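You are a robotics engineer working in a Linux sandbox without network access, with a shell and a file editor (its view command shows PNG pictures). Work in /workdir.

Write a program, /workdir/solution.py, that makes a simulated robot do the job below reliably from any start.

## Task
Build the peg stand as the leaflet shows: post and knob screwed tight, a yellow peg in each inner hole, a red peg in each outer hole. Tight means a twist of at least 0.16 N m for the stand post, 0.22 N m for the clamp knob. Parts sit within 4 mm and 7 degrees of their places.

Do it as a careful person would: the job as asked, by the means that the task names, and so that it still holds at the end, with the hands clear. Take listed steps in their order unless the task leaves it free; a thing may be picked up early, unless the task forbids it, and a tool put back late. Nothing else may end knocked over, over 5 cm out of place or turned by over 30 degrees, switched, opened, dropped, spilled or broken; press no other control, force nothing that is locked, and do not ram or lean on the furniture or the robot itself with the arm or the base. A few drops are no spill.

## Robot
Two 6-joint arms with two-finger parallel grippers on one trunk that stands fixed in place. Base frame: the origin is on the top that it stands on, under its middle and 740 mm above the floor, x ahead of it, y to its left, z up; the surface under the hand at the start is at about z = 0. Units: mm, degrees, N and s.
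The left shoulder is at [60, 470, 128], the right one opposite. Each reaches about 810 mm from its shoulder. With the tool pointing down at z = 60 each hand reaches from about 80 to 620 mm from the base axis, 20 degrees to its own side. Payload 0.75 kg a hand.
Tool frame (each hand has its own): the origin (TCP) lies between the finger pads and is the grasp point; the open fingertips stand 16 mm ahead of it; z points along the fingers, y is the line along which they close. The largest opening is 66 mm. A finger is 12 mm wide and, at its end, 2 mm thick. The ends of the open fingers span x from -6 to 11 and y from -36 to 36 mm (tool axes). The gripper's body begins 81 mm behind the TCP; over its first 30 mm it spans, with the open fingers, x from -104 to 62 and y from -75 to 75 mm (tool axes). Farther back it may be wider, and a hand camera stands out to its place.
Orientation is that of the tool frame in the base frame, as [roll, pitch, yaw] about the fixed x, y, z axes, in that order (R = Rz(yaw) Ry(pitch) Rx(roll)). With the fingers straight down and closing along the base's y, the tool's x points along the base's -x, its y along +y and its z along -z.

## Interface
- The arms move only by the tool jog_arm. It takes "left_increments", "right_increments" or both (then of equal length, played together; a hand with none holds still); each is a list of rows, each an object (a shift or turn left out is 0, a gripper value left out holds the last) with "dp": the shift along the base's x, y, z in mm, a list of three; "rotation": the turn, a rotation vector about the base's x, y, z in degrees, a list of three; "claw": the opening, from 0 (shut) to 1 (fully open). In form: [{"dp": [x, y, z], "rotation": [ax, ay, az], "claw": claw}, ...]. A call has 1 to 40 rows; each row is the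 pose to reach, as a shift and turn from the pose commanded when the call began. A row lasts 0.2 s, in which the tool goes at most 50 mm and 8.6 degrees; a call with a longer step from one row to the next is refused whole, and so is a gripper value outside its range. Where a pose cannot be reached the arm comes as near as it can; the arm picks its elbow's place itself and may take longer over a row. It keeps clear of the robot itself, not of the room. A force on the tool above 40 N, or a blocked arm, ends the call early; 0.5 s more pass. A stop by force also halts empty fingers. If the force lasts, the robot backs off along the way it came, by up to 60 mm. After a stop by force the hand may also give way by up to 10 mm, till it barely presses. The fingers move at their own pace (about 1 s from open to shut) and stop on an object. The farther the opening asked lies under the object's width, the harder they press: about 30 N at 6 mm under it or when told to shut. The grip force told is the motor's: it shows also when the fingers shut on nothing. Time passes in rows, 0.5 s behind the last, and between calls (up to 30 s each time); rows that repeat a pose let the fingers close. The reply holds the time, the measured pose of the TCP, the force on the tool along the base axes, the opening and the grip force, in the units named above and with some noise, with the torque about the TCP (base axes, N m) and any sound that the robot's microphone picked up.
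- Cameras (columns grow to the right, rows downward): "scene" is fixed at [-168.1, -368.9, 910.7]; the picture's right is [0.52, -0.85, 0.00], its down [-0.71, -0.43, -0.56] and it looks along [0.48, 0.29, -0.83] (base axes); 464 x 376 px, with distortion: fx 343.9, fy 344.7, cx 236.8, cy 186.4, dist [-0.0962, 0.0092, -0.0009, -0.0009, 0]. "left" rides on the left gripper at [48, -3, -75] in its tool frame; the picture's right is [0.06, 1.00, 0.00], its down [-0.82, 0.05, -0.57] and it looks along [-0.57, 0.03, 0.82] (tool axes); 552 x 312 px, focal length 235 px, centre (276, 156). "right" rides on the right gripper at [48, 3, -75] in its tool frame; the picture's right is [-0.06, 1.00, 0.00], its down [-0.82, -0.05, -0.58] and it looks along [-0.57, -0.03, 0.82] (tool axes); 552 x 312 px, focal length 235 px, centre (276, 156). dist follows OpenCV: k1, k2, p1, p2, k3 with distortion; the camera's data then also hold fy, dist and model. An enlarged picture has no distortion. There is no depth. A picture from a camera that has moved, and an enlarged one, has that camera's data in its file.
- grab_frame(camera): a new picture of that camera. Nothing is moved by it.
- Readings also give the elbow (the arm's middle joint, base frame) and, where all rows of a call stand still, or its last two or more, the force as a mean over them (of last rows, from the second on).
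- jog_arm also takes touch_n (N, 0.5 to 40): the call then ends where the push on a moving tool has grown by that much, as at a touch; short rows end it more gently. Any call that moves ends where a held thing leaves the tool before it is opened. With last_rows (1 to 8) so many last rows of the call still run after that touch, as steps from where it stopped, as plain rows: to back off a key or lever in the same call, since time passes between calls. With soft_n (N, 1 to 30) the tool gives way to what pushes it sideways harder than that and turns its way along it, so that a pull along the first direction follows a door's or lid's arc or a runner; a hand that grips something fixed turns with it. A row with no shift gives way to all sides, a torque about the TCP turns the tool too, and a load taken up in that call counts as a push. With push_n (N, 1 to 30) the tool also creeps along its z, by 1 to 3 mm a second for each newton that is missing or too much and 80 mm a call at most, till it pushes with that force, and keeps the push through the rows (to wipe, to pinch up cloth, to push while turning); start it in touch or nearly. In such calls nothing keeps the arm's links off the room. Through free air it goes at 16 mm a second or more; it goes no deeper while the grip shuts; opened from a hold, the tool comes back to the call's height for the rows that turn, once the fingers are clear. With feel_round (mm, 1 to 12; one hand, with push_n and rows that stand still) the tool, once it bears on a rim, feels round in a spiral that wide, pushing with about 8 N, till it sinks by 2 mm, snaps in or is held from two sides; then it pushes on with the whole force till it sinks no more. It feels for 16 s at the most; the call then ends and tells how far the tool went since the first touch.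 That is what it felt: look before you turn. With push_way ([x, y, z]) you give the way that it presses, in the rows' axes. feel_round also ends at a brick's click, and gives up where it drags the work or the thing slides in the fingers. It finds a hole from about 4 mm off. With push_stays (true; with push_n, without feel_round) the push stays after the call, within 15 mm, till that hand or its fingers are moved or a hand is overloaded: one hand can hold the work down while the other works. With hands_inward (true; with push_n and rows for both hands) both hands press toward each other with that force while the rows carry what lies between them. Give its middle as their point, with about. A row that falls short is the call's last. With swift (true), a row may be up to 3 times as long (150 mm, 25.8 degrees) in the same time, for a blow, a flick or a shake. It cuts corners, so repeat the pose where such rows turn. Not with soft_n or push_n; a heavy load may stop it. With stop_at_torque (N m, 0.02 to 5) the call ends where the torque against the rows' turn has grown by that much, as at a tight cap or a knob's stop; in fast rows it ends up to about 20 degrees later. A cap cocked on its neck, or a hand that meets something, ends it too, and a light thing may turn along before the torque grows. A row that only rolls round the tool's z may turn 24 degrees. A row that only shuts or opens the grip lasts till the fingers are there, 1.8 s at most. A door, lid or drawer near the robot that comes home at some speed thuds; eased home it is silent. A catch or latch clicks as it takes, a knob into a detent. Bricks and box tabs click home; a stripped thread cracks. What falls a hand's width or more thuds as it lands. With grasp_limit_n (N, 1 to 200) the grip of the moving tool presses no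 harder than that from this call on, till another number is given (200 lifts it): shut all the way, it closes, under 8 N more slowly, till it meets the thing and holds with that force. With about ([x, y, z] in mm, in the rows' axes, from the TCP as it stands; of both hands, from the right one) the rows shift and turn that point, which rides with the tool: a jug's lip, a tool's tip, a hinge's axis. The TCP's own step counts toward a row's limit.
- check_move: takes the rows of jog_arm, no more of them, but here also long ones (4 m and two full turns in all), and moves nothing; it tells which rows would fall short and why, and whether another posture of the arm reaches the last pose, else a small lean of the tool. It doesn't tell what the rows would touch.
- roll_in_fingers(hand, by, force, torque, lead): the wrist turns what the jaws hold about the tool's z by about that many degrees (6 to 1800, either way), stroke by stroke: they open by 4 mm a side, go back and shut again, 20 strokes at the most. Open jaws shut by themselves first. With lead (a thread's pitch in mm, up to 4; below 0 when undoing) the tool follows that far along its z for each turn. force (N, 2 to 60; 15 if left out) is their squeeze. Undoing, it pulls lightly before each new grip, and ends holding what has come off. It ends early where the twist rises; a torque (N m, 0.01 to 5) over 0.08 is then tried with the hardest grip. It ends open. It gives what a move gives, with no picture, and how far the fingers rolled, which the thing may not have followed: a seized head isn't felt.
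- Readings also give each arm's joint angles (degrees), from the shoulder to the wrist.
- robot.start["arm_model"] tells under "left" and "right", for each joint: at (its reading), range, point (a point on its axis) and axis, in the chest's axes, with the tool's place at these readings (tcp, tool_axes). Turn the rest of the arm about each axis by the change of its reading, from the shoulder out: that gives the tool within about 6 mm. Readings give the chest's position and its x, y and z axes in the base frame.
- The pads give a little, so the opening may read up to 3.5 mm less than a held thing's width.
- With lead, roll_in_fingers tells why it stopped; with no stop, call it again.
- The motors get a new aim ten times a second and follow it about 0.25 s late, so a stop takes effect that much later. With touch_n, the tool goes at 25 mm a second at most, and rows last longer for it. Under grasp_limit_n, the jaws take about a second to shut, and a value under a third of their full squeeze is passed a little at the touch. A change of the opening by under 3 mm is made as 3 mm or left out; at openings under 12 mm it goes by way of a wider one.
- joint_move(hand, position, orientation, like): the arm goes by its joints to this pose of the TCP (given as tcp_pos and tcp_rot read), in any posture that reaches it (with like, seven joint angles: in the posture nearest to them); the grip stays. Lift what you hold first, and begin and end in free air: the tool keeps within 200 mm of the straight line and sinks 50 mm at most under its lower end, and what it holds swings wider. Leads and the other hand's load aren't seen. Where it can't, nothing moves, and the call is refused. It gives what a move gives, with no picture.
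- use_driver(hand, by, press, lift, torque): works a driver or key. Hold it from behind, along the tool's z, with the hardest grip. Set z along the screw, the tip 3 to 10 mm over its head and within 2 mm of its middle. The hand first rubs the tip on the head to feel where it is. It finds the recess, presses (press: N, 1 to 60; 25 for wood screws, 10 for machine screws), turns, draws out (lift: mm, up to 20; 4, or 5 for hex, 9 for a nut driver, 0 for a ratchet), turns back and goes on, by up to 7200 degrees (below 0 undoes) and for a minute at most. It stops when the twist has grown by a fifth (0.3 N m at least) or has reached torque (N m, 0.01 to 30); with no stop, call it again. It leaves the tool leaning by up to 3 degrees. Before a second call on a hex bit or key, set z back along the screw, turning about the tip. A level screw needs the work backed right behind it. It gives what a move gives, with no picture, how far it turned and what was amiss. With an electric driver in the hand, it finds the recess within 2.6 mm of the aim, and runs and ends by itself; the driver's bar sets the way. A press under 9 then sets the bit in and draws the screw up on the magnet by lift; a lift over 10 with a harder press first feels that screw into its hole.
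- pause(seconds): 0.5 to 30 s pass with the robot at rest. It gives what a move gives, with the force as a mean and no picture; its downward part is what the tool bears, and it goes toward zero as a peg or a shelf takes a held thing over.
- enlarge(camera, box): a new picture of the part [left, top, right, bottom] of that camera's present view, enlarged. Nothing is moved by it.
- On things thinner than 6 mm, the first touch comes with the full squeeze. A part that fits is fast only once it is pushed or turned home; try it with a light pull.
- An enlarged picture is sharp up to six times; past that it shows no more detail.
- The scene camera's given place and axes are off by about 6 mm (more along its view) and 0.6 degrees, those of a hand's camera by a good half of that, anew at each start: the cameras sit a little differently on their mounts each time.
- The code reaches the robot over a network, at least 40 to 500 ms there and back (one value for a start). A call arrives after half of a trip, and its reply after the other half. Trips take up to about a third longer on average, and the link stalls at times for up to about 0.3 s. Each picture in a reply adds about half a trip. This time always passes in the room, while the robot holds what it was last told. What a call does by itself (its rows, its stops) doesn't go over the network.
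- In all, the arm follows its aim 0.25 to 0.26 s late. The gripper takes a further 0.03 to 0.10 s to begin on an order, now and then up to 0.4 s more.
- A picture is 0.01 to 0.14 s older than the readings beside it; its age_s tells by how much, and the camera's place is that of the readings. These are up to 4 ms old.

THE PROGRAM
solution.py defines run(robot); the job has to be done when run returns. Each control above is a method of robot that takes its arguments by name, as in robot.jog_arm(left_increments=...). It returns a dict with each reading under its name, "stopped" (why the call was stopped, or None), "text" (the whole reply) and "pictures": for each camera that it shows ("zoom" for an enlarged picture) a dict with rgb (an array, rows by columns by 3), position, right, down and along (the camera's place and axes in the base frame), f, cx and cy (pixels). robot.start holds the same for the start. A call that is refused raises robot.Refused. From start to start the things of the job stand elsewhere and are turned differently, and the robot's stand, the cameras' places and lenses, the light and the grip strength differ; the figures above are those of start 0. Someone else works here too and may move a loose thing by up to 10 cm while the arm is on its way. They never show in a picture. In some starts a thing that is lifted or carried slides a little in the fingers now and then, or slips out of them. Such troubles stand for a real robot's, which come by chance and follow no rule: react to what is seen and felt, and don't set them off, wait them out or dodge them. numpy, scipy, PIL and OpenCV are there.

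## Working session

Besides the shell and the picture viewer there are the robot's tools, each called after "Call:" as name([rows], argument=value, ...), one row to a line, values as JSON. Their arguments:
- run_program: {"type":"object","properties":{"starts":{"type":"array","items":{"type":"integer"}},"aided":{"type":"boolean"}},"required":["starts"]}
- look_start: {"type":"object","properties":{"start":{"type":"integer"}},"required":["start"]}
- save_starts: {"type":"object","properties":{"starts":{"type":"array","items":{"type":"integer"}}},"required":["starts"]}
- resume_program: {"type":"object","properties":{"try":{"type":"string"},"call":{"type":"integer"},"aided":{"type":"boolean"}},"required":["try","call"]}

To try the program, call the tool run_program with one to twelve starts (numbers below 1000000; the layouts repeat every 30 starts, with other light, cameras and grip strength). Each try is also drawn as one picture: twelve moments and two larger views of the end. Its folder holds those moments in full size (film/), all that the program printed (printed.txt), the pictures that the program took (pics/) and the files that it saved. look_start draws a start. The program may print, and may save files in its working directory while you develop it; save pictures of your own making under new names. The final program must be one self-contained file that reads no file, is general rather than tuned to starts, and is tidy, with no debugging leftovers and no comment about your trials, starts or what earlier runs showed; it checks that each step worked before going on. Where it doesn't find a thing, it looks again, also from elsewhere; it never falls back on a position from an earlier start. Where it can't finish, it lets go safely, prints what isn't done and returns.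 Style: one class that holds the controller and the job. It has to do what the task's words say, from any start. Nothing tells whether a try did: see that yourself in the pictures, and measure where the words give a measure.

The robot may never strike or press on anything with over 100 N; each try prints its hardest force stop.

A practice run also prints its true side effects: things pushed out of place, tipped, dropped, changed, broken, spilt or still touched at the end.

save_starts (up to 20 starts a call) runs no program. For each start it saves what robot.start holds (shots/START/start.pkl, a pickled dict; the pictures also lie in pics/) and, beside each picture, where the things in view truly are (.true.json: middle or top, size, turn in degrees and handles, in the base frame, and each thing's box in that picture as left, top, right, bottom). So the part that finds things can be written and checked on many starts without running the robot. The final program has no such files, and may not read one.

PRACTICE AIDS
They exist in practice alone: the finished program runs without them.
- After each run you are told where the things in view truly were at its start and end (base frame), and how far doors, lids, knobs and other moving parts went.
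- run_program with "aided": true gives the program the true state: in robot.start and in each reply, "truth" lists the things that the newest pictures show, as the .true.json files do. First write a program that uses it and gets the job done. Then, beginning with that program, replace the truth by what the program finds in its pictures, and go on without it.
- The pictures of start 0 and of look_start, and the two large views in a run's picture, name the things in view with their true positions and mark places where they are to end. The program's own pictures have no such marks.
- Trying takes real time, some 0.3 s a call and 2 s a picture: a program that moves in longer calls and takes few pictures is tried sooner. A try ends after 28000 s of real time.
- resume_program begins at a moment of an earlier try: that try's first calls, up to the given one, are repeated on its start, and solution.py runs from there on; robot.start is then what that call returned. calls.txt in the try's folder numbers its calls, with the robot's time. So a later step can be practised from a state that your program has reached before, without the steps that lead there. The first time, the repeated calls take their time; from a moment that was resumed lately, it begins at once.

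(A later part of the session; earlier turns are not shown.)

```bash
cd /workdir && cat src/g_job.py src/h_job.py
```

```text
# ---------------------------------------------------------------- the controller and the job

class Trouble(Exception):
    """A step did not work."""


PARTS = {**{kind: kind for kind in ("foot", "post", "hub", "knob")},
         **{f"{kind} {i}": kind for kind in ("yellow", "red", "arm") for i in (1, 2, 3, 4)}}
SPOTS = {"left": [(-100, 70), (90, 60), (80, 280), (-130, 270)], "right": [(-70, -260), (110, -210), (110, -40), (-110, -60)]}
SEARCH = [(x, y) for x in (-290, -130, 60) for y in (-520, -330, -160, 0, 160, 330, 520) if x > -200 or 100 < abs(y) < 300]
SHELF = np.array([(x, y, 0.0) for x in range(-135, 136, 30) for y in range(-345, 346, 30)])
MEETING_POINTS = [(330, -90, 230), (450, 0, 200), (330, 0, 430), (300, 90, 230)]
CANOPY, HOVER, LEAST_ROOM, FITS, STROKE = 255.0, 22.0, 7.0, 0.55, 300 * DEG
HUB_TURN = 0 * DEG


class PegStand:
    def __init__(self, robot):
        self.robot = robot
        self.world = Record(nodes={}, cov=np.zeros((0, 0)))
        self.parts, self.seated, self.tight, self.lost, self.arms = {}, {}, set(), {}, {}
        self.surroundings, self.mat, self.floor = None, None, 0.0
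        self.random = np.random.default_rng(0)
        for hand in HANDS:
            self.arms[hand] = self.world.nodes[hand] = Record(
                hand=hand, at=reserve(self.world, ARM_ERRORS), errors=np.zeros(len(ARM_ERRORS)), model=None,
                q=np.zeros(6), lag=np.zeros(6), touching=False, held=None, oriented=False)
            put(self.world, hand + " fingers", hand, np.eye(4), spread((1.0, 0.2, 0.5), 0.05))
        self.read(robot.start)
        self.lenses = {camera: make_view(picture) for camera, picture in robot.start["pictures"].items()}
        put(self.world, "scene camera", None, self.lenses["scene"].told, spread((6, 6, 14), 0.6))
        for hand, arm in self.arms.items():
            arm.mount = inverse(arm.told) @ self.lenses[hand].told
            put(self.world, hand + " camera", hand, arm.mount, spread((2.5, 2.5, 5.0), 0.35))

    # ------------------------------------------------------------ readings and motion

    def read(self, reply):
        for hand, arm in self.arms.items():
            arm.told = pose(reply[hand + "_tcp_pos"],
                            Rotation.from_euler("xyz", reply[hand + "_tcp_rot"], degrees=True).as_matrix())
            q = sharpen(hand, np.delete(reply[hand + "_joint angles"], 2) * DEG * MIRROR[hand], arm.told)
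            moved, arm.q = q - arm.q, q
            arm.lag, arm.drag = arm.lag - moved, friction(hand, q)
            if not arm.touching:
                arm.lag = np.where(np.abs(moved) > 0.3 * DEG, np.sign(moved) * arm.drag, arm.lag.clip(-arm.drag, arm.drag))
            arm.effects, arm.residue = joint_effects(hand, q), inverse(chain(hand, q)[0]) @ arm.told
            arm.opening = reply[hand + "_gripper_width"]
            arm.force, arm.torque = np.array(reply[hand + "_force"]), np.array(reply[hand + "_wrist_torque"])
            arm.model = gripper(round(arm.opening * 2) / 2)
            fade(self.world, arm, np.maximum(np.abs(moved) - 0.05 * DEG, 0) @ [1, 1, 1, 1, 1, 0.02])
        return reply

    def at(self, name, within=None):
        return where(self.world, name, within)

    def lead(self, hand, path, push=None, **options):
        """Leads the joints through postures, one in each row, with their friction and sag allowed for.

        With push, a force, the tool is expected to touch something and ends pressing on it with that force."""
        arm = self.arms[hand]
        path, start, rows = [arm.q, *path], joint_command(hand, arm.q, arm.lag), []
        pressing = np.zeros(6) if push is None else strain(hand, path[-1], push)
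        stored = arm.lag - arm.lag.clip(-arm.drag, arm.drag)
        for i in range(1, len(path)):
            ahead = path[min(i + 2, len(path) - 1)] - path[max(0, min(i - 1, len(path) - 5))]
            share = min(1.0, i / min(4, len(path) - 1))
            lag = friction(hand, path[i]) * np.clip(ahead / (0.06 * DEG), -1, 1) + stored + share * (pressing - stored)
            T = joint_command(hand, path[i], lag)
            rows.append({"dp": (T[:3, 3] - start[:3, 3]).tolist(),
                         "rotation": (turn_vector(T @ inverse(start)) / DEG).tolist()})
        arm.lag, arm.touching = lag + path[-1] - arm.q, push is not None
        reply = self.read(self.robot.jog_arm(**{hand + "_increments": rows}, **options))
        if reply["stopped"]:
            arm.lag, arm.touching = GIVE * gravity_moments(*chain(hand, arm.q)), True
        return reply

    def press(self, hand, force):
        """Presses on what the tool touches with this force."""
        return self.lead(hand, [self.arms[hand].q] * 5, push=np.asarray(force, float))

    def roll(self, hand, angle, step=8 * DEG, **options):
        """Turns the last joint alone."""
        count = 1 + int(abs(angle) / step)
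        return self.lead(hand, list(self.arms[hand].q + np.outer(np.arange(1, count + 1) / count, np.eye(6)[5] * angle)), **options)

    def follow(self, hand, poses, **options):
        """Leads the tool through true poses, one in each row."""
        path = [self.arms[hand].q]
        for T in poses:
            q, miss = edge_toward(self.arms[hand], T, path[-1])
            if miss > 6:
                raise Trouble(f"the {hand} hand cannot follow its path")
            path.append(q)
        return self.lead(hand, path[1:], **options)

    def glide(self, hand, goal, pace=20.0, **options):
        """Moves the tool along a straight line, by at most pace (mm) in a row."""
        start = self.at(hand)
        distance, angle = gap_between(start, goal)
        count = min(40, 1 + int(max(distance / pace, angle / (5 * DEG))))
        return self.follow(hand, [between(start, goal, (i + 1) / count) for i in range(count)], **options)

    def settle(self, hand, goal, within=1.0, tries=4):
        """Corrects the tool's pose until it is within a distance of the goal."""
        for _ in range(tries):
            distance, angle = gap_between(self.at(hand), goal)
            if distance < within and angle < 0.5 * within * DEG:
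                break
            self.glide(hand, goal)

    def set_jaws(self, hand, opening, force=200):
        rows = [{"claw": float(np.clip(opening / 66, 0, 1))}]
        return self.read(self.robot.jog_arm(**{hand + "_increments": rows}, grasp_limit_n=force))

    def swing(self, hand, goal):
        """Moves the joints straight to a posture."""
        start = self.arms[hand].q
        if min(start[4] * np.sign(goal[4]), abs(goal[4])) > 10 * DEG:
            tools = [chain(hand, q)[0] for q in np.linspace(start, goal, 11)]
            steps = np.array([gap_between(a, b) for a, b in zip(tools, tools[1:])]) / [36, 6 * DEG]
            count = 3 + int(10 * steps.max())
            shares = np.cumsum(np.minimum(np.minimum(np.arange(count) + 1, count - np.arange(count)), 3))
            path = start + np.outer(shares / shares[-1], goal - start)
            for rows in np.array_split(path, 1 + count // 26):
                if self.lead(hand, list(rows))["stopped"]:
                    break
            return
        count = 1 + int(np.abs(goal - start) @ LEVERS / 300)
        for q in np.linspace(start, goal, count + 1)[1:]:
            T = joint_command(hand, q, friction(hand, q) * np.sign(goal - start))
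            reply = self.robot.joint_move(
                hand=hand, position=T[:3, 3].tolist(), like=np.insert(q * MIRROR[hand] / DEG, 2, 0).tolist(),
                orientation=Rotation.from_matrix(T[:3, :3]).as_euler("xyz", degrees=True).tolist())
            if self.read(reply)["stopped"]:
                break

    # ------------------------------------------------------------ keeping clear

    def map_room(self):
        self.mat = self.at("mat")
        fixed = [skin(model.solids, 6) for model in (*RAILS, *RACKS, CHOCK)] + [skin(LEAFLET.solids + CLOTH.solids, 20)]
        self.surroundings = np.vstack([skin(TRUNK.solids, 20), carry(self.mat, np.vstack(fixed))])

    def obstacles(self, hand, ignore=()):
        """Points on all that this hand and its load must not touch, but for some parts or the other hand."""
        other, points = self.arms[other_hand(hand)], [self.surroundings]
        if other.hand not in ignore:
            points += [carry(link_poses(other.hand, other.q)[1], FOREARM_BODY.skin),
                       carry(self.at(other.hand), gripper_skin(2 * round(other.opening / 2)))]
        points += [carry(self.at(name), part.model.skin) for name, part in self.parts.items()
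                   if name not in ignore and part.parent != hand]
        return cloud(np.vstack(points))

    def load(self, hand):
        """The held part's model and its pose in the tool's frame, or None."""
        held = self.arms[hand].held
        return held and (self.parts[held].model, self.at(held, hand))

    def gap(self, model, T, obstacles, limit):
        """The clearance, up to a limit, of a body from the table, the mat and the obstacles."""
        corners = carry(inverse(self.mat) @ T, model.corners)
        under = np.maximum(self.floor, MAT_TOP * (np.abs(corners[:, :2]) < MAT_SIZE + 25).all(1))
        return gap_to(model.planes, T, obstacles, min(limit, (corners[:, 2] - under).min()))

    def room(self, hand, q, obstacles, opening=None, load=None, nimble=0.0):
        """The least clearance, up to what travel needs, of a hand, its forearm and its load in a posture.

        The fingers' ends may come nearer to things by nimble."""
        arm = self.arms[hand]
        T, forearm = true_tool(arm, arm.errors, q)[0], link_poses(hand, q)[1]
        model = gripper(2 * round((arm.opening if opening is None else opening) / 2))
        ends = np.abs(carry(inverse(self.mat), [forearm[:3, 3], carry(T, -105 * Z), T[:3, 3]]))
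        ends[0, 0] = 0
        least = min(TRAVEL_ROOM, (TABLE_SIZE - ends[:, :2] - [[ELBOW_RADIUS], [110], [40]]).min())
        least = self.gap(model.ends, T, obstacles, least - nimble) + nimble
        least = self.gap(FOREARM_BODY, forearm, obstacles, self.gap(model.bulk, T, obstacles, least))
        return self.gap(load[0], T @ load[1], obstacles, least) if load else least

    def route(self, hand, goal, wanted):
        """Postures that lead to the goal posture with the wanted clearance, or None."""
        arm, obstacles, load = self.arms[hand], self.obstacles(hand), self.load(hand)
        ends = [(q, true_tool(arm, arm.errors, q)[0], self.room(hand, q, obstacles, load=load)) for q in (arm.q, goal)]

        def clear(a, b):
            count = 2 + int(np.abs(b - a) @ LEVERS / 22)
            for share in sorted(np.arange(1, count + 1) / count, key=lambda s: (s * 3.7 + 0.3) % 1):
                q = a + share * (b - a)
                needed = min([wanted] + [min(room - 1, 0.7 * room) + 0.06 * np.abs(q - end) @ LEVERS for end, _, room in ends])
                if self.room(hand, q, obstacles, load=load) < needed:
                    return False
            return True

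        def stops(q, T):
            inward = unit((SHOULDER[hand] - T[:3, 3]) * [1, 1, 0])
            shifts = [up * Z + back * inward for up, back in ((70, 0), (0, 90), (70, 90), (160, 50), (40, 190), (260, 90))]
            raised = [np.clip(q - np.array([0, a, b, 0, 0, 0]) * DEG, *JOINT_RANGE.T) for a, b in ((8, 4), (20, 0), (25, 15))]
            return [nearest(arm, shifted(T, by), q) for by in shifts] + raised

        if clear(arm.q, goal):
            return [goal]
        trees = [[[arm.q]], [[goal]]]
        offers = [[q, side] for pair in itertools.zip_longest(*(stops(*end[:2]) for end in ends))
                  for side, q in enumerate(pair) if q is not None]
        for attempt in range(160):
            q, side = offers[attempt] if attempt < len(offers) else (np.clip(
                arm.q + self.random.random() * (goal - arm.q) + self.random.normal([0, -25, 0, 0, 0, 0], 28) * DEG,
                *JOINT_RANGE.T), attempt % 2)
            if self.room(hand, q, obstacles, load=load) < wanted:
                continue
            closest = [sorted(tree, key=lambda branch: np.abs(branch[-1] - q) @ LEVERS) for tree in trees]
            own = next((branch for branch in closest[side][:2] if clear(branch[-1], q)), None)
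            if own:
                trees[side].append(own + [q])
                for branch in closest[1 - side][:3]:
                    if clear(branch[-1], q):
                        first, last = (own, branch) if side == 0 else (branch, own)
                        return first[1:] + [q] + last[::-1]
        return None

    def travel(self, hand, goal):
        """Takes the arm through free air to a posture."""
        stops = self.route(hand, goal, TRAVEL_ROOM) or self.route(hand, goal, TRAVEL_ROOM / 2)
        if not stops:
            raise Trouble(f"no free way for the {hand} hand")
        for stop in stops:
            self.swing(hand, stop)
            if gap_between(self.arms[hand].told, chain(hand, stop)[0])[0] > 15:
                raise Trouble(f"the {hand} arm was held up on its way")

    def park(self, hand):
        """Takes the hand to its own side, out of the other's way."""
        arm, obstacles = self.arms[hand], self.obstacles(hand)
        for x, aside, z in ((220, 30, 300), (190, -30, 340), (170, 30, 390)):
            T = pose(SHOULDER[hand] * [1, 1, 0] + [x, aside * np.sign(SHOULDER[hand][1]), z], pointing(0))
            if gap_between(self.at(hand), T)[0] < 30:
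                return
            goal = nearest(arm, T, np.zeros(6))
            if goal is not None and self.room(hand, goal, obstacles, load=self.load(hand)) >= TRAVEL_ROOM:
                return self.travel(hand, goal)

    # ------------------------------------------------------------ looking

    def picture(self, camera, points=None, margin=12.0):
        """An enlarged picture that shows these points, or else the camera's whole view."""
        lens = self.lenses[camera]
        low, high = np.zeros(2), lens.size
        if points is not None:
            seen = carry(inverse(self.at(camera + " camera")), points)
            pixels, border = project(lens, seen), margin * lens.f / np.maximum(seen[:, 2:], 40)
            low, high = (pixels - border).min(0).clip(0, lens.size), (pixels + border).max(0).clip(0, lens.size)
        size = (lens.size * np.clip(((high - low) / lens.size).max(), 1 / 5, 1)).round()
        corner = ((low + high - size) / 2).clip(0, lens.size - size).round()
        view = make_view(self.robot.enlarge(camera=camera, box=[int(v) for v in (*corner, *(corner + size))])["pictures"]["zoom"])
        view.camera, view.hand, view.robot = camera + " camera", camera if camera in HANDS else None, [(None, TRUNK, pose())]
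        for hand, arm in self.arms.items():
            if hand == camera:
                arm.residue = inverse(chain(hand, arm.q)[0]) @ view.told @ inverse(arm.mount)
                view.robot.append((hand + " fingers", arm.model.fingers, pose()))
            else:
                view.robot.append((hand + " fingers", arm.model.body, pose()))
                view.robot += [(None, *link) for link in zip((UPPER_ARM_BODY, FOREARM_BODY), link_poses(hand, arm.q))]
        return view

    def orient(self, view, reach, degrees):
        """Brings a camera and the mat roughly into line."""
        (C, G_camera), (M, G_mat) = locate(self.world, view.camera), locate(self.world, "mat")
        found = find_mat(view, C, M, reach, np.arange(-degrees, degrees + 0.1) * DEG)
        ways = sight_lines(view, view.size * [[0.3, 0.15], [0.7, 0.15], [0.5, 0.55]]) @ C[:3, :3].T
        points = C[:3, 3] + ways * (MAT_TOP - C[2, 3]) / ways[:, 2:]
        seen, expected = carry(inverse(C), points), carry(inverse(C) @ M @ inverse(found), points)
        rows = np.vstack([pixel_rows(view, p) for p in expected]) @ adjoint(inverse(C)) @ (G_mat - G_camera)
        correct(self.world, rows, (project(view, seen) - project(view, expected)).ravel(), np.repeat(6 * view.f / seen[:, 2], 2))

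    def match(self, view, name=None, rivals=()):
        """Updates the estimate from a picture, and gives how well (0 to 1) each part in view fits.

        Rivals are other poses for one part; the one in which it fits best, with all it carries, is taken."""
        view.screens = (view.robot + [("mat", model, pose()) for model in (*RAILS, *RACKS, LEAFLET)]
                        + [(other, part.model, pose()) for other, part in self.parts.items()])

        def mark(T):
            self.parts[name].T = T
            sights = [sighting(view, other, self.parts[other].model) for other in self.family(name)]
            surprise = fit(self.world, sights, least=0.3)[2]
            trust = np.concatenate([np.zeros(10), *(s.edges.trust for s in sights if s.edges is not None)])
            return trust.mean() - surprise / 1000

        if len(rivals):
            self.parts[name].T = max([self.parts[name].T, *rivals], key=mark)
        sights = [sighting(view, other, part.model) for other, part in self.parts.items()]
        sights += [sighting(view, "mat", model) for model in (MAT, *RAILS, *RACKS)]
        if view.hand:
            sights += [sighting(view, view.hand + " fingers", tip) for tip in self.arms[view.hand].model.tips]
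        delta, cov, view.surprise = fit(self.world, sights)
        if view.surprise < 150:
            absorb(self.world, delta, cov)
        view.pose = self.at(view.camera, "mat")
        view.robot = [(None, model, self.at(owner, "mat") @ place) for owner, model, place in view.robot]
        view.sights = [s for s in sights if s.edges is not None]
        return collections.defaultdict(float, {s.name: s.quality * (view.surprise < 150) for s in view.sights})

    def family(self, name):
        """A part and all that it carries."""
        return [name] + [child for other, part in self.parts.items() if part.parent == name for child in self.family(other)]

    def look(self, hand, name, rivals=()):
        return self.match(self.picture(hand, carry(self.at(name), self.parts[name].model.corners), 15), name, rivals)

    def viewpoint(self, hand, points, distances, wish):
        """A free posture from which the camera sees the points; wish gives a cost for each direction of sight."""
        arm, obstacles, load, other = self.arms[hand], self.obstacles(hand), self.load(hand), self.arms[other_hand(hand)]
        eyes = np.mean(points, 0) - np.multiply.outer(distances, ATTITUDES @ CLEAR_SIGHT)
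        q = reach(arm, pose(eyes - ATTITUDES @ arm.mount[:3, 3], ATTITUDES))
        cost = awkwardness(q) + np.abs(np.nan_to_num(q) - arm.q) @ LEVERS / 900 + wish(ATTITUDES @ CLEAR_SIGHT)[:, None]
        cost += 0.4 * np.arange(len(distances))[:, None, None]
        likely = cost.min(-1) < cost.min() + 8
        screens = [(other.model.body, self.at(other.hand)), (FOREARM_BODY, link_poses(other.hand, other.q)[1])]
        screens += [(self.parts[name].model, self.at(name)) for name in self.seated]
        for point in points:
            entry = np.array([ray_entry(model.planes, carry(inverse(T), point), carry(inverse(T), eyes[likely]))
                              for model, T in screens])
            cost[likely] += 8 / len(points) * ((entry > 0.08) & (entry < 1)).any(0)[:, None]
        cost[~likely] += 8
        for index in cheapest(cost, 400):
            if self.room(hand, q[index], obstacles, load=load) >= TRAVEL_ROOM:
                return q[index]
        raise Trouble(f"no viewpoint for the {hand} hand")

    # ------------------------------------------------------------ finding the parts

    def look_down(self, hand, spot):
        """A picture of a spot on the table (in the mat's frame) from as steeply above as the hand can get."""
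        point = carry(self.mat, [*spot, 20])
        self.travel(hand, self.viewpoint(hand, [point], (400, 440), lambda way: (np.arccos(-way[:, 2]) / (14 * DEG)) ** 2))
        if not self.arms[hand].oriented:
            wide = self.picture(hand)
            self.orient(wide, 90, 9)
            self.match(wide)
            self.arms[hand].oriented = True
        lens = self.lenses[hand]
        corners = sight_lines(lens, lens.size * [[0.2, 0], [0.8, 0.6]]) * 400
        view = self.picture(hand, carry(self.at(hand + " camera"), corners), 0)
        self.match(view)
        return view

    def overlook(self, *areas):
        """Pictures from the fixed camera of areas (x from, x to, y from, y to) in the mat's frame."""
        views = [self.picture("scene", carry(self.mat, block(*area, 0, 40))) for area in areas]
        for view in views:
            self.match(view)
        return views

    def recognise(self, views, names=PARTS):
        """Seeks the missing parts in pictures: first those that fit well, then those that fit less well."""
        for view in views:
            colour_maps(view)
        for least in (0.66, 0.54):
            absent = set()
            for name in [name for name in names if name not in self.parts]:
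                kind = PARTS[name]
                known = [(part.model, self.at(other, "mat")) for other, part in self.parts.items()]
                found = None if kind in absent else find_part(views, kind, known, least)
                if found is None:
                    absent.add(kind)
                    continue
                part = self.parts[name] = put(self.world, name, "mat", found.T, np.zeros(6), SHAPES[kind])
                self.world.cov[part.at, part.at] = 3 * found.cov
                loosen(self.world, name, spread(1.5, 0.7))

    def survey(self):
        """Finds the mat, and then the parts, with both hands above the height of a standing post."""
        view = self.picture("scene")
        mat = find_mat(view, view.told, pose([380, 0, 0]), 200, np.arange(-30, 31) * DEG)
        put(self.world, "mat", None, mat, spread((20, 20, 0.3), (0.05, 0.05, 1.5)))
        self.map_room()
        for hand, arm in self.arms.items():
            raised = arm.q.copy()
            while chain(hand, raised)[0][2, 3] < CANOPY + 40 and raised[1] > JOINT_RANGE[1, 0]:
                raised[1] -= DEG
            self.swing(hand, raised)
        self.floor, views = CANOPY, []
        for hand in reversed(HANDS):
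            self.park(other_hand(hand))
            views += [self.look_down(hand, spot) for spot in SPOTS[hand]]
            self.recognise(views, ["foot"])
        self.park("left")
        self.map_room()
        self.orient(self.picture("scene", carry(self.mat, MAT.corners), 30), 60, 2)
        self.recognise(views + self.overlook((-230, 200, -430, 10), (-230, 200, -10, 430)))
        for name in PARTS:
            if name not in self.parts:
                self.seek(name, (-150, 170) if PARTS[name] == "arm" else (0, -150), views)
        self.floor = 0.0

    def seek(self, name, near, views=()):
        """Looks for a part from more and more places, the nearest to a spot (in the mat's frame) first."""
        views = list(views)
        for spot in [near, *sorted(SEARCH, key=lambda spot: norm(np.subtract(spot, near)))]:
            hand = min(HANDS, key=lambda h: norm(carry(self.mat, [*spot, 0]) - SHOULDER[h]))
            self.park(other_hand(hand))
            try:
                views.append(self.look_down(hand, spot))
            except Trouble:
                continue
            self.recognise(views[-6:])
            if name in self.parts:
                return
        raise Trouble(f"cannot find the {name}")
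```

```bash
cd /workdir && cat src/i_plan.py src/j_hand.py
```

```text
    # ------------------------------------------------------------ planning

    def stances(self, hand, name, frames, holds, rise, extra=0.0, least=LEAST_ROOM):
        """How well a hand holds a part that is at any of the frames, with room to rise and to back off.

        Gives a lower bound on the cost of each hold, and a function that gives a hold's best free stance or None."""
        tools = frames @ np.array([hold.T for hold in holds])[:, None]
        above = (tools[..., 2, :] @ [[0, 0, -104], [-75, 75, 0], [-81, -81, -81], [1, 1, 1]]).min(-1) > 5
        q = np.full((3, *above.shape, 2, 6), np.nan)
        q[:, above] = reach(self.arms[hand], np.array([tools[above], shifted(tools[above], rise * Z), tools[above] @ pose(-BACK * Z)]))
        cost = awkwardness(q).mean(0) + np.nan_to_num(np.abs(q - q[0]).max((0, -1)) / (40 * DEG)) ** 4 + np.reshape(extra, (-1, 1))
        obstacles = functools.cache(lambda: self.obstacles(hand, (name, other_hand(hand))))

        @functools.cache
        def best(k):
            found = None
            for frame, wrist in cheapest(np.where(cost[k] < TOO_DEAR, cost[k], np.inf), 16 if len(holds) > 1 else 120):
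                if found and cost[k, frame, wrist] > found.cost - 0.3:
                    break
                at, risen, backed = q[:, k, frame, wrist]
                room = TRAVEL_ROOM
                for posture in (at, backed, risen):
                    if room > least:
                        room = min(room, self.room(hand, posture, obstacles(), holds[k].opening, nimble=LEAST_ROOM - 1))
                total = cost[k, frame, wrist] + max(0, LEAST_ROOM + 3 - room) / 2
                if room > least and (not found or total < found.cost):
                    found = Record(cost=total, hand=hand, hold=holds[k], frame=frames[frame], risen=risen, backed=backed)
            return found

        return Record(bound=cost.min((1, 2)), best=best)

    def sockets(self, kind):
        """The free places for a kind of part: the part that carries each, and its pose on that part."""
        taken = [(socket.on, socket.index) for name, socket in self.seated.items() if PARTS[name] == kind]
        return [Record(on=on, index=i, T=T) for on in ("foot", *self.seated) if PARTS[on] == SEATS[kind].on
                for i, T in enumerate(SEATS[kind].places) if (on, i) not in taken]

    def insertions(self, hand, name, socket, holds, least=LEAST_ROOM):
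        kind, extra = PARTS[name], 0.0
        frames = self.at(socket.on) @ socket.T @ pose((SEATS[kind].rest + SEATS[kind].gap) * Z)
        frames = frames @ (ALIKE[kind] if kind == "arm" else ROUND)
        if kind == "hub":
            extra = (wrap(np.arctan2(frames[:, 1, 0], frames[:, 0, 0]) - HUB_TURN
                          - bearing(SHOULDER["left"] - frames[0, :3, 3]), 90 * DEG) / (15 * DEG)) ** 2
        return self.stances(hand, name, frames, holds, SEATS[kind].depth - SEATS[kind].gap + HOVER, extra, least)

    def pickups(self, hand, name):
        return self.stances(hand, name, self.at(name) @ ALIKE[PARTS[name]], grasps(PARTS[name]), RISE)

    def next_pick(self, kind):
        """Shares the loose parts of a kind out among the free places, and plans the hardest of these moves.

        Gives the part, its place, and the stance for picking it up, or None where it needs a change of grip."""
        names, sockets = [name for name in PARTS if PARTS[name] == kind and name not in self.seated], self.sockets(kind)
        cost, stances = np.full((len(names), len(sockets)), 2 * TOO_DEAR), {}
        own = np.array([hold.cost + hold.lever for hold in grasps(kind)])
        for hand in HANDS:
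            insertions = [self.insertions(hand, names[0], socket, grasps(kind)) for socket in sockets]
            for i, name in enumerate(names):
                pickups = self.pickups(hand, name)
                for j, insertion in enumerate(insertions):
                    total, stance = cheapest_hold(own, [pickups, insertion], min(GOOD_ENOUGH, cost[i, j]))
                    if stance:
                        cost[i, j], stances[i, j] = total, stance
        i, j = max(zip(*linear_sum_assignment(cost)), key=lambda pair: cost[pair])
        return names[i], sockets[j], stances.get((i, j))

    def any_pick(self, name, hands=HANDS):
        """A stance for picking a part up that is to change its place or its grip."""
        own = np.array([hold.cost - hold.lever / 2 + hold.tilt + 1.5 for hold in grasps(PARTS[name])])
        stance = min((cheapest_hold(own, [self.pickups(hand, name)]) for hand in hands), key=lambda found: found[0])[1]
        if stance is None:
            raise Trouble(f"cannot get hold of the {name}")
        return stance

    def held(self, hand):
        """The present hold of a hand, as the only one of a list."""
        return [Record(**{**vars(self.arms[hand].hold), "T": self.at(hand, self.arms[hand].held)})]

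    def setdowns(self, hand, keep_off=()):
        """Stances, the best first, in which a hand can put its part down on the mat, clear of other things and of points."""
        name = self.arms[hand].held
        model, alike = self.parts[name].model, ALIKE[PARTS[name]]
        points = carry(inverse(self.mat), np.vstack([self.obstacles(hand, (other_hand(hand),)).points, *keep_off]))
        frames = (pose(SHELF)[:, None] @ lying(PARTS[name])).reshape(-1, 4, 4)
        outlines = np.einsum("nij,kj->nki", frames[:, :2, :3], model.skin[::1 + len(model.skin) // 80]) + frames[:, None, :2, 3]
        gaps = cKDTree(points[:, :2]).query(outlines, distance_upper_bound=35)[0].min(1).clip(0, 35)
        free = (gaps > 14) & (np.abs(outlines) < MAT_SIZE).all((1, 2))
        frames, crowding = self.mat @ frames[free], (35 - gaps[free]) / 10
        cost = awkwardness(reach(self.arms[hand], frames[:, None] @ alike[::2] @ self.held(hand)[0].T)).min((1, 2))
        for (i,) in cheapest(cost + crowding + 2 * self.random.random(len(cost)), 400):
            stance = self.stances(hand, name, frames[i] @ alike, self.held(hand), RISE, crowding[i], LEAST_ROOM - 2).best(0)
            if stance:
                yield stance

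    def offers(self, hand):
        """Postures, the best first, in which a hand holds its part out to the other, with the part's pose."""
        arm, obstacles, load = self.arms[hand], self.obstacles(hand, (other_hand(hand),)), self.load(hand)
        tools = np.array([pose(np.tile(point, (len(ATTITUDES), 1)), ATTITUDES) for point in MEETING_POINTS])
        q = reach(arm, tools)
        cost = awkwardness(q) + 2 * self.random.random(q.shape[:-1])
        for index in cheapest(cost, 600):
            if self.room(hand, q[index], obstacles, load=load) >= TRAVEL_ROOM:
                yield Record(cost=awkwardness(q[index]), q=q[index], frame=tools[index[:2]] @ load[1])

    def change_of_grip(self, giver):
        """Plans how a held part gets into a grasp that can put it in, by way of the mat or of the other hand.

        Gives where the giver takes it and the stance in which it is taken again."""
        name = self.arms[giver].held
        kind, options = PARTS[name], []
        setdowns = list(itertools.islice(self.setdowns(giver), 40))
        for hand in HANDS:
            insertions = [self.insertions(hand, name, socket, grasps(kind)) for socket in self.sockets(kind)]
            worth = []
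            for k, hold in enumerate(grasps(kind)):
                fitting = [insertion.best(k).cost for insertion in insertions if insertion.bound[k] < 3 and insertion.best(k)]
                worth.append(hold.cost + (hold.lever + min(fitting) if fitting else 6 + hold.tilt))
            routes = [(setdowns, grasps(kind), np.array(worth), ALIKE[kind], RISE)]
            if hand != giver:
                giving = carry(self.at(giver, name), gripper_skin(self.arms[giver].hold.opening))
                holds = [(Record(**{**vars(grasps(kind)[k]), "T": S @ grasps(kind)[k].T}), worth[k])
                         for k in np.argsort(worth)[:150] for S in ALIKE[kind][::1 + len(ALIKE[kind]) // 8]]
                holds = list(itertools.islice(((hold, cost) for hold, cost in holds if clearance(
                    gripper(hold.opening).body.planes, carry(inverse(hold.T), giving)).min() > 10), 60))
                routes.append((list(itertools.islice(self.offers(giver), 150)), [hold for hold, _ in holds],
                               np.array([cost + 1 for _, cost in holds]), ALIKE[kind][:1], 0.0))
            for stops, holds, own, alike, rise in routes:
                if stops and holds:
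                    frames = (np.array([stop.frame for stop in stops])[:, None] @ alike[::1 + len(alike) // 16]).reshape(-1, 4, 4)
                    each = len(frames) // len(stops)
                    cost, stance = cheapest_hold(own, [self.stances(hand, name, frames, holds, rise, np.repeat([s.cost for s in stops], each))])
                    if stance:
                        options.append((cost, stops[np.abs(frames - stance.frame).sum((1, 2)).argmin() // each], stance))
        if not options:
            raise Trouble(f"no way to change the grip on the {name}")
        return min(options, key=lambda option: option[0])[1:]

    # ------------------------------------------------------------ handling the parts

    def lose(self, name):
        """Forgets where a part is, so that it is sought again."""
        self.lost[name] = carry(self.at(name, "mat"), self.parts[name].model.middle)[:2]
        for other in self.family(name):
            del self.parts[other]
            self.seated.pop(other, None)
            self.tight.discard(other)
        for arm in self.arms.values():
            arm.held = None if arm.held == name else arm.held
        raise Trouble(f"the {name} is not where it was")

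    def check_hold(self, hand):
        """Makes sure that the hand still has its part, and sees how that lies between the fingers."""
        arm = self.arms[hand]
        name = arm.held
        if arm.opening < 6:
            self.lose(name)
        loosen(self.world, name, spread((2.5, 0.2, 2.5), (1, 3, 1)), self.at(hand))
        if self.look(hand, name)[name] < FITS:
            loosen(self.world, name, spread((5, 0.5, 5), (3, 4, 3)), self.at(hand))
            self.look(hand, name, spin(Y, np.array([-24, -16, -8, 8, 16, 24]) * DEG, 8 * Z) @ self.parts[name].T)

    def pick(self, name, stance):
        """Takes a part from where it lies, or out of the other hand."""
        hand, hold, part = stance.hand, stance.hold, self.parts[name]
        arm, giver = self.arms[hand], part.parent if part.parent in HANDS else None
        if not giver:
            self.park(other_hand(hand))
        self.set_jaws(hand, hold.opening)
        self.travel(hand, stance.backed)
        grasp = inverse(self.at(name)) @ stance.frame @ hold.T if not giver else hold.T
        planned = self.at(name) @ grasp
        for back, sd in ((20, spread((5, 5, 1.5), (2, 2, 5))), (0, spread(1, 0.5))):
            loosen(self.world, name, sd)
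            turned = [part.T @ spin(X, math.pi, np.array([0, 0, -6]))] * (PARTS[name] == "arm" and back > 0 and not giver)
            if self.look(hand, name, turned)[name] < FITS and not giver:
                self.lose(name)
            distance, angle = gap_between(planned, self.at(name) @ grasp)
            if distance > 10 or angle > 10 * DEG:
                raise Trouble(f"the {name} lies otherwise than planned")
            self.glide(hand, self.at(name) @ grasp @ pose(-back * Z), pace=8 if back else 4)
        self.settle(hand, self.at(name) @ grasp, 1.6, 2)
        self.set_jaws(hand, 0)
        if not -4.5 < arm.opening - hold.width < 2.5:
            self.set_jaws(hand, hold.opening)
            loosen(self.world, name, spread(3, 3))
            raise Trouble(f"the {name} is not rightly between the fingers")
        if giver:
            self.let_go(giver, hand)
        else:
            hand_over(self.world, name, hand)
        arm.held, arm.hold = name, hold
        if giver:
            self.park(giver)
        else:
            self.glide(hand, shifted(self.at(hand), RISE * Z), pace=8)
        loosen(self.world, name, spread(0.8, 1.5), self.at(hand))
        self.check_hold(hand)

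    def let_go(self, hand, parent):
        """Leaves the held part on another frame and backs off."""
        arm = self.arms[hand]
        hand_over(self.world, arm.held, parent)
        arm.held = None
        self.set_jaws(hand, arm.hold.opening)
        self.glide(hand, self.at(hand) @ pose(-BACK * Z), pace=9)

    def put_down(self, stance):
        """Lays the held part on the mat."""
        hand, name = stance.hand, self.arms[stance.hand].held
        self.park(other_hand(hand))
        self.travel(hand, stance.risen)
        self.check_hold(hand)
        for height, pace in ((10, 10), (-0.5, 2.5)):
            self.glide(hand, shifted(stance.frame, height * Z) @ self.at(hand, name), pace, push=0 * Z)
        self.let_go(hand, "mat")
        put(self.world, name, "mat", inverse(self.mat) @ stance.frame, spread(2, 2))

    def regrip(self, giver):
        name = self.arms[giver].held
        stop, stance = self.change_of_grip(giver)
        if hasattr(stop, "q"):
            self.park(other_hand(giver))
            self.travel(giver, stop.q)
            self.check_hold(giver)
        else:
            self.put_down(stop)
        self.pick(name, stance)

    def steady(self):
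        """Starts the estimate of the stand afresh from the way in which its parts must sit."""
        loosen(self.world, "foot", spread((1.5, 1.5, 0.3), (0.2, 0.2, 0)))
        for name in self.seated:
            seat = SEATS[PARTS[name]]
            put(self.world, name, self.seated[name].on, self.place(name), np.zeros(6))
            loosen(self.world, name, seat.play, self.at(name) @ pose(seat.pivot))

    def place(self, name):
        """The pose on its carrier that a seated part should have, turned about its axis as it is."""
        kind, socket = PARTS[name], self.seated[name]
        if kind == "arm":
            return socket.T @ spin(Y, (0 if "knob" in self.tight else 3) * DEG, SEATS[kind].pivot)
        rest = 0 if name in self.tight else SEATS[kind].rest
        return socket.T @ pose(rest * Z, hinge(Z, bearing(self.parts[name].T[:3, 0])))

    def watch(self, hand, point, avoid=()):
        """Brings a hand to where it sees a point of the stand from the side, and not along ways to avoid."""
        def wish(ways):
            level = unit(ways * [1, 1, 0])
            return ((np.arcsin(-ways[:, 2]) - 20 * DEG) / (14 * DEG)) ** 2 + sum(3 * (level @ way) ** 4 for way in avoid)

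        self.set_jaws(hand, 66)
        self.travel(hand, self.viewpoint(hand, point + np.array([[0, 0, 2], [0, 0, 12], [0, 0, 24]]), (175, 220), wish))
        return unit((point - self.at(hand + " camera")[:3, 3]) * [1, 1, 0])

    def see_stand(self, hand, point):
        """Looks at the stand round a point; the hub may have turned, and the foot may have been moved."""
        fits = self.match(self.picture(hand, [point], 60))
        if "hub" in self.seated and fits["hub"] < FITS:
            self.steady()
            turns = self.parts["hub"].T @ spin(Z, np.array([-40, -30, -20, -10, 10, 20, 30, 40]) * DEG)
            fits = self.match(self.picture(hand, [point], 110), "hub", turns)
        return fits

    def insert(self, stance, socket):
        """Puts the held part in its place under the other hand's eye, lets go, and sees that it sits."""
        hand, helper, name = stance.hand, other_hand(stance.hand), self.arms[stance.hand].held
        seat, avoid = SEATS[PARTS[name]], []
        rest = inverse(self.at(socket.on)) @ shifted(stance.frame, -seat.gap * stance.frame[:3, 2])

        def tool(height):
            return self.at(socket.on) @ rest @ pose(height * Z) @ self.at(hand, name)

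        def offset():
            T = inverse(rest) @ self.at(name, socket.on)
            return carry(T, seat.tip) - seat.tip, norm(turn_vector(T))

        def mouth():
            return carry(self.at(socket.on) @ rest, seat.tip + seat.depth * Z)

        def measure(shift, turn_):
            loosen(self.world, name, spread((shift, 0.1, shift), (turn_ / 3, turn_, turn_ / 3)), self.at(hand))
            fits = self.see_stand(helper, mouth())
            if self.arms[hand].opening < 6:
                self.lose(name)
            return min(fits[name], fits[socket.on]) > FITS

        def aim(height):
            for _ in range(5):
                self.glide(hand, tool(height), pace=5)
                miss, angle = offset()
                if norm(miss[:2]) < seat.aim and angle < 1.5 * DEG and abs(miss[2] - height) < 2.5:
                    break

        def sink(height):
            for lower in (0, 2):
                self.glide(hand, tool(height - lower), pace=2.5 if offset()[0][2] - height < 20 else 5, push=0 * Z)
                self.steady()
                measure(1, 1.5)
                if offset()[0][2] < max(height, 0) + 2:
                    return True
            return False

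        self.park(helper)
        self.travel(hand, stance.risen)
        for _ in range(3):
            self.steady()
            self.check_hold(hand)
            avoid.append(self.watch(helper, mouth(), avoid))
            if measure(1, 1.5):
                aim(seat.depth + 7)
                measure(0.5, 0.7)
                aim(seat.depth + 4)
                stages = [seat.depth - 7] * (seat.depth > 10) + [seat.gap or -1.5]
                if all(map(sink, stages)):
                    break
            self.glide(hand, tool(seat.depth + 14), pace=5)
        else:
            raise Trouble(f"the {name} does not go in")
        self.let_go(hand, socket.on)
        self.seated[name] = socket
        self.check_seat(helper, name)

    def check_seat(self, hand, name):
        """Sees that a part sits in its place; else it counts as loose again."""
        seat, avoid = SEATS[PARTS[name]], []
        while True:
            self.steady()
            loosen(self.world, name, spread((1, 1, 4), (2, 2, 0)))
            point = carry(self.at(name), seat.pivot)
            if self.see_stand(hand, point)[name] > FITS:
                break
            if len(avoid) == 2:
                self.lose(name)
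            avoid.append(self.watch(hand, point, avoid))
        error = inverse(self.place(name)) @ self.parts[name].T
        if norm(carry(error, seat.pivot) - seat.pivot) > 3 or angle_between(error[:3, 2], Z) > 6.5 * DEG:
            del self.seated[name]
            raise Trouble(f"the {name} does not sit in its place")

    def fit_part(self, kind):
        """Brings one more part of a kind into its place."""
        hand, wanted = next((hand for hand in HANDS if self.arms[hand].held), None), None
        if not hand:
            name, wanted, stance = self.next_pick(kind)
            self.pick(name, stance or self.any_pick(name))
        for _ in range(5):
            hand = next(hand for hand in HANDS if self.arms[hand].held)
            options = [(self.insertions(hand, self.arms[hand].held, socket, self.held(hand), LEAST_ROOM - 2).best(0), socket)
                       for socket in self.sockets(kind)]
            options = [(stance.cost - 3 * (wanted is not None and (socket.on, socket.index) == (wanted.on, wanted.index)), stance, socket)
                       for stance, socket in options if stance and stance.cost < GOOD_ENOUGH + 2]
            if options:
                return self.insert(*min(options, key=lambda option: option[0])[1:])
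            self.regrip(hand)
        raise Trouble(f"no grasp puts the {kind} in its place")
```

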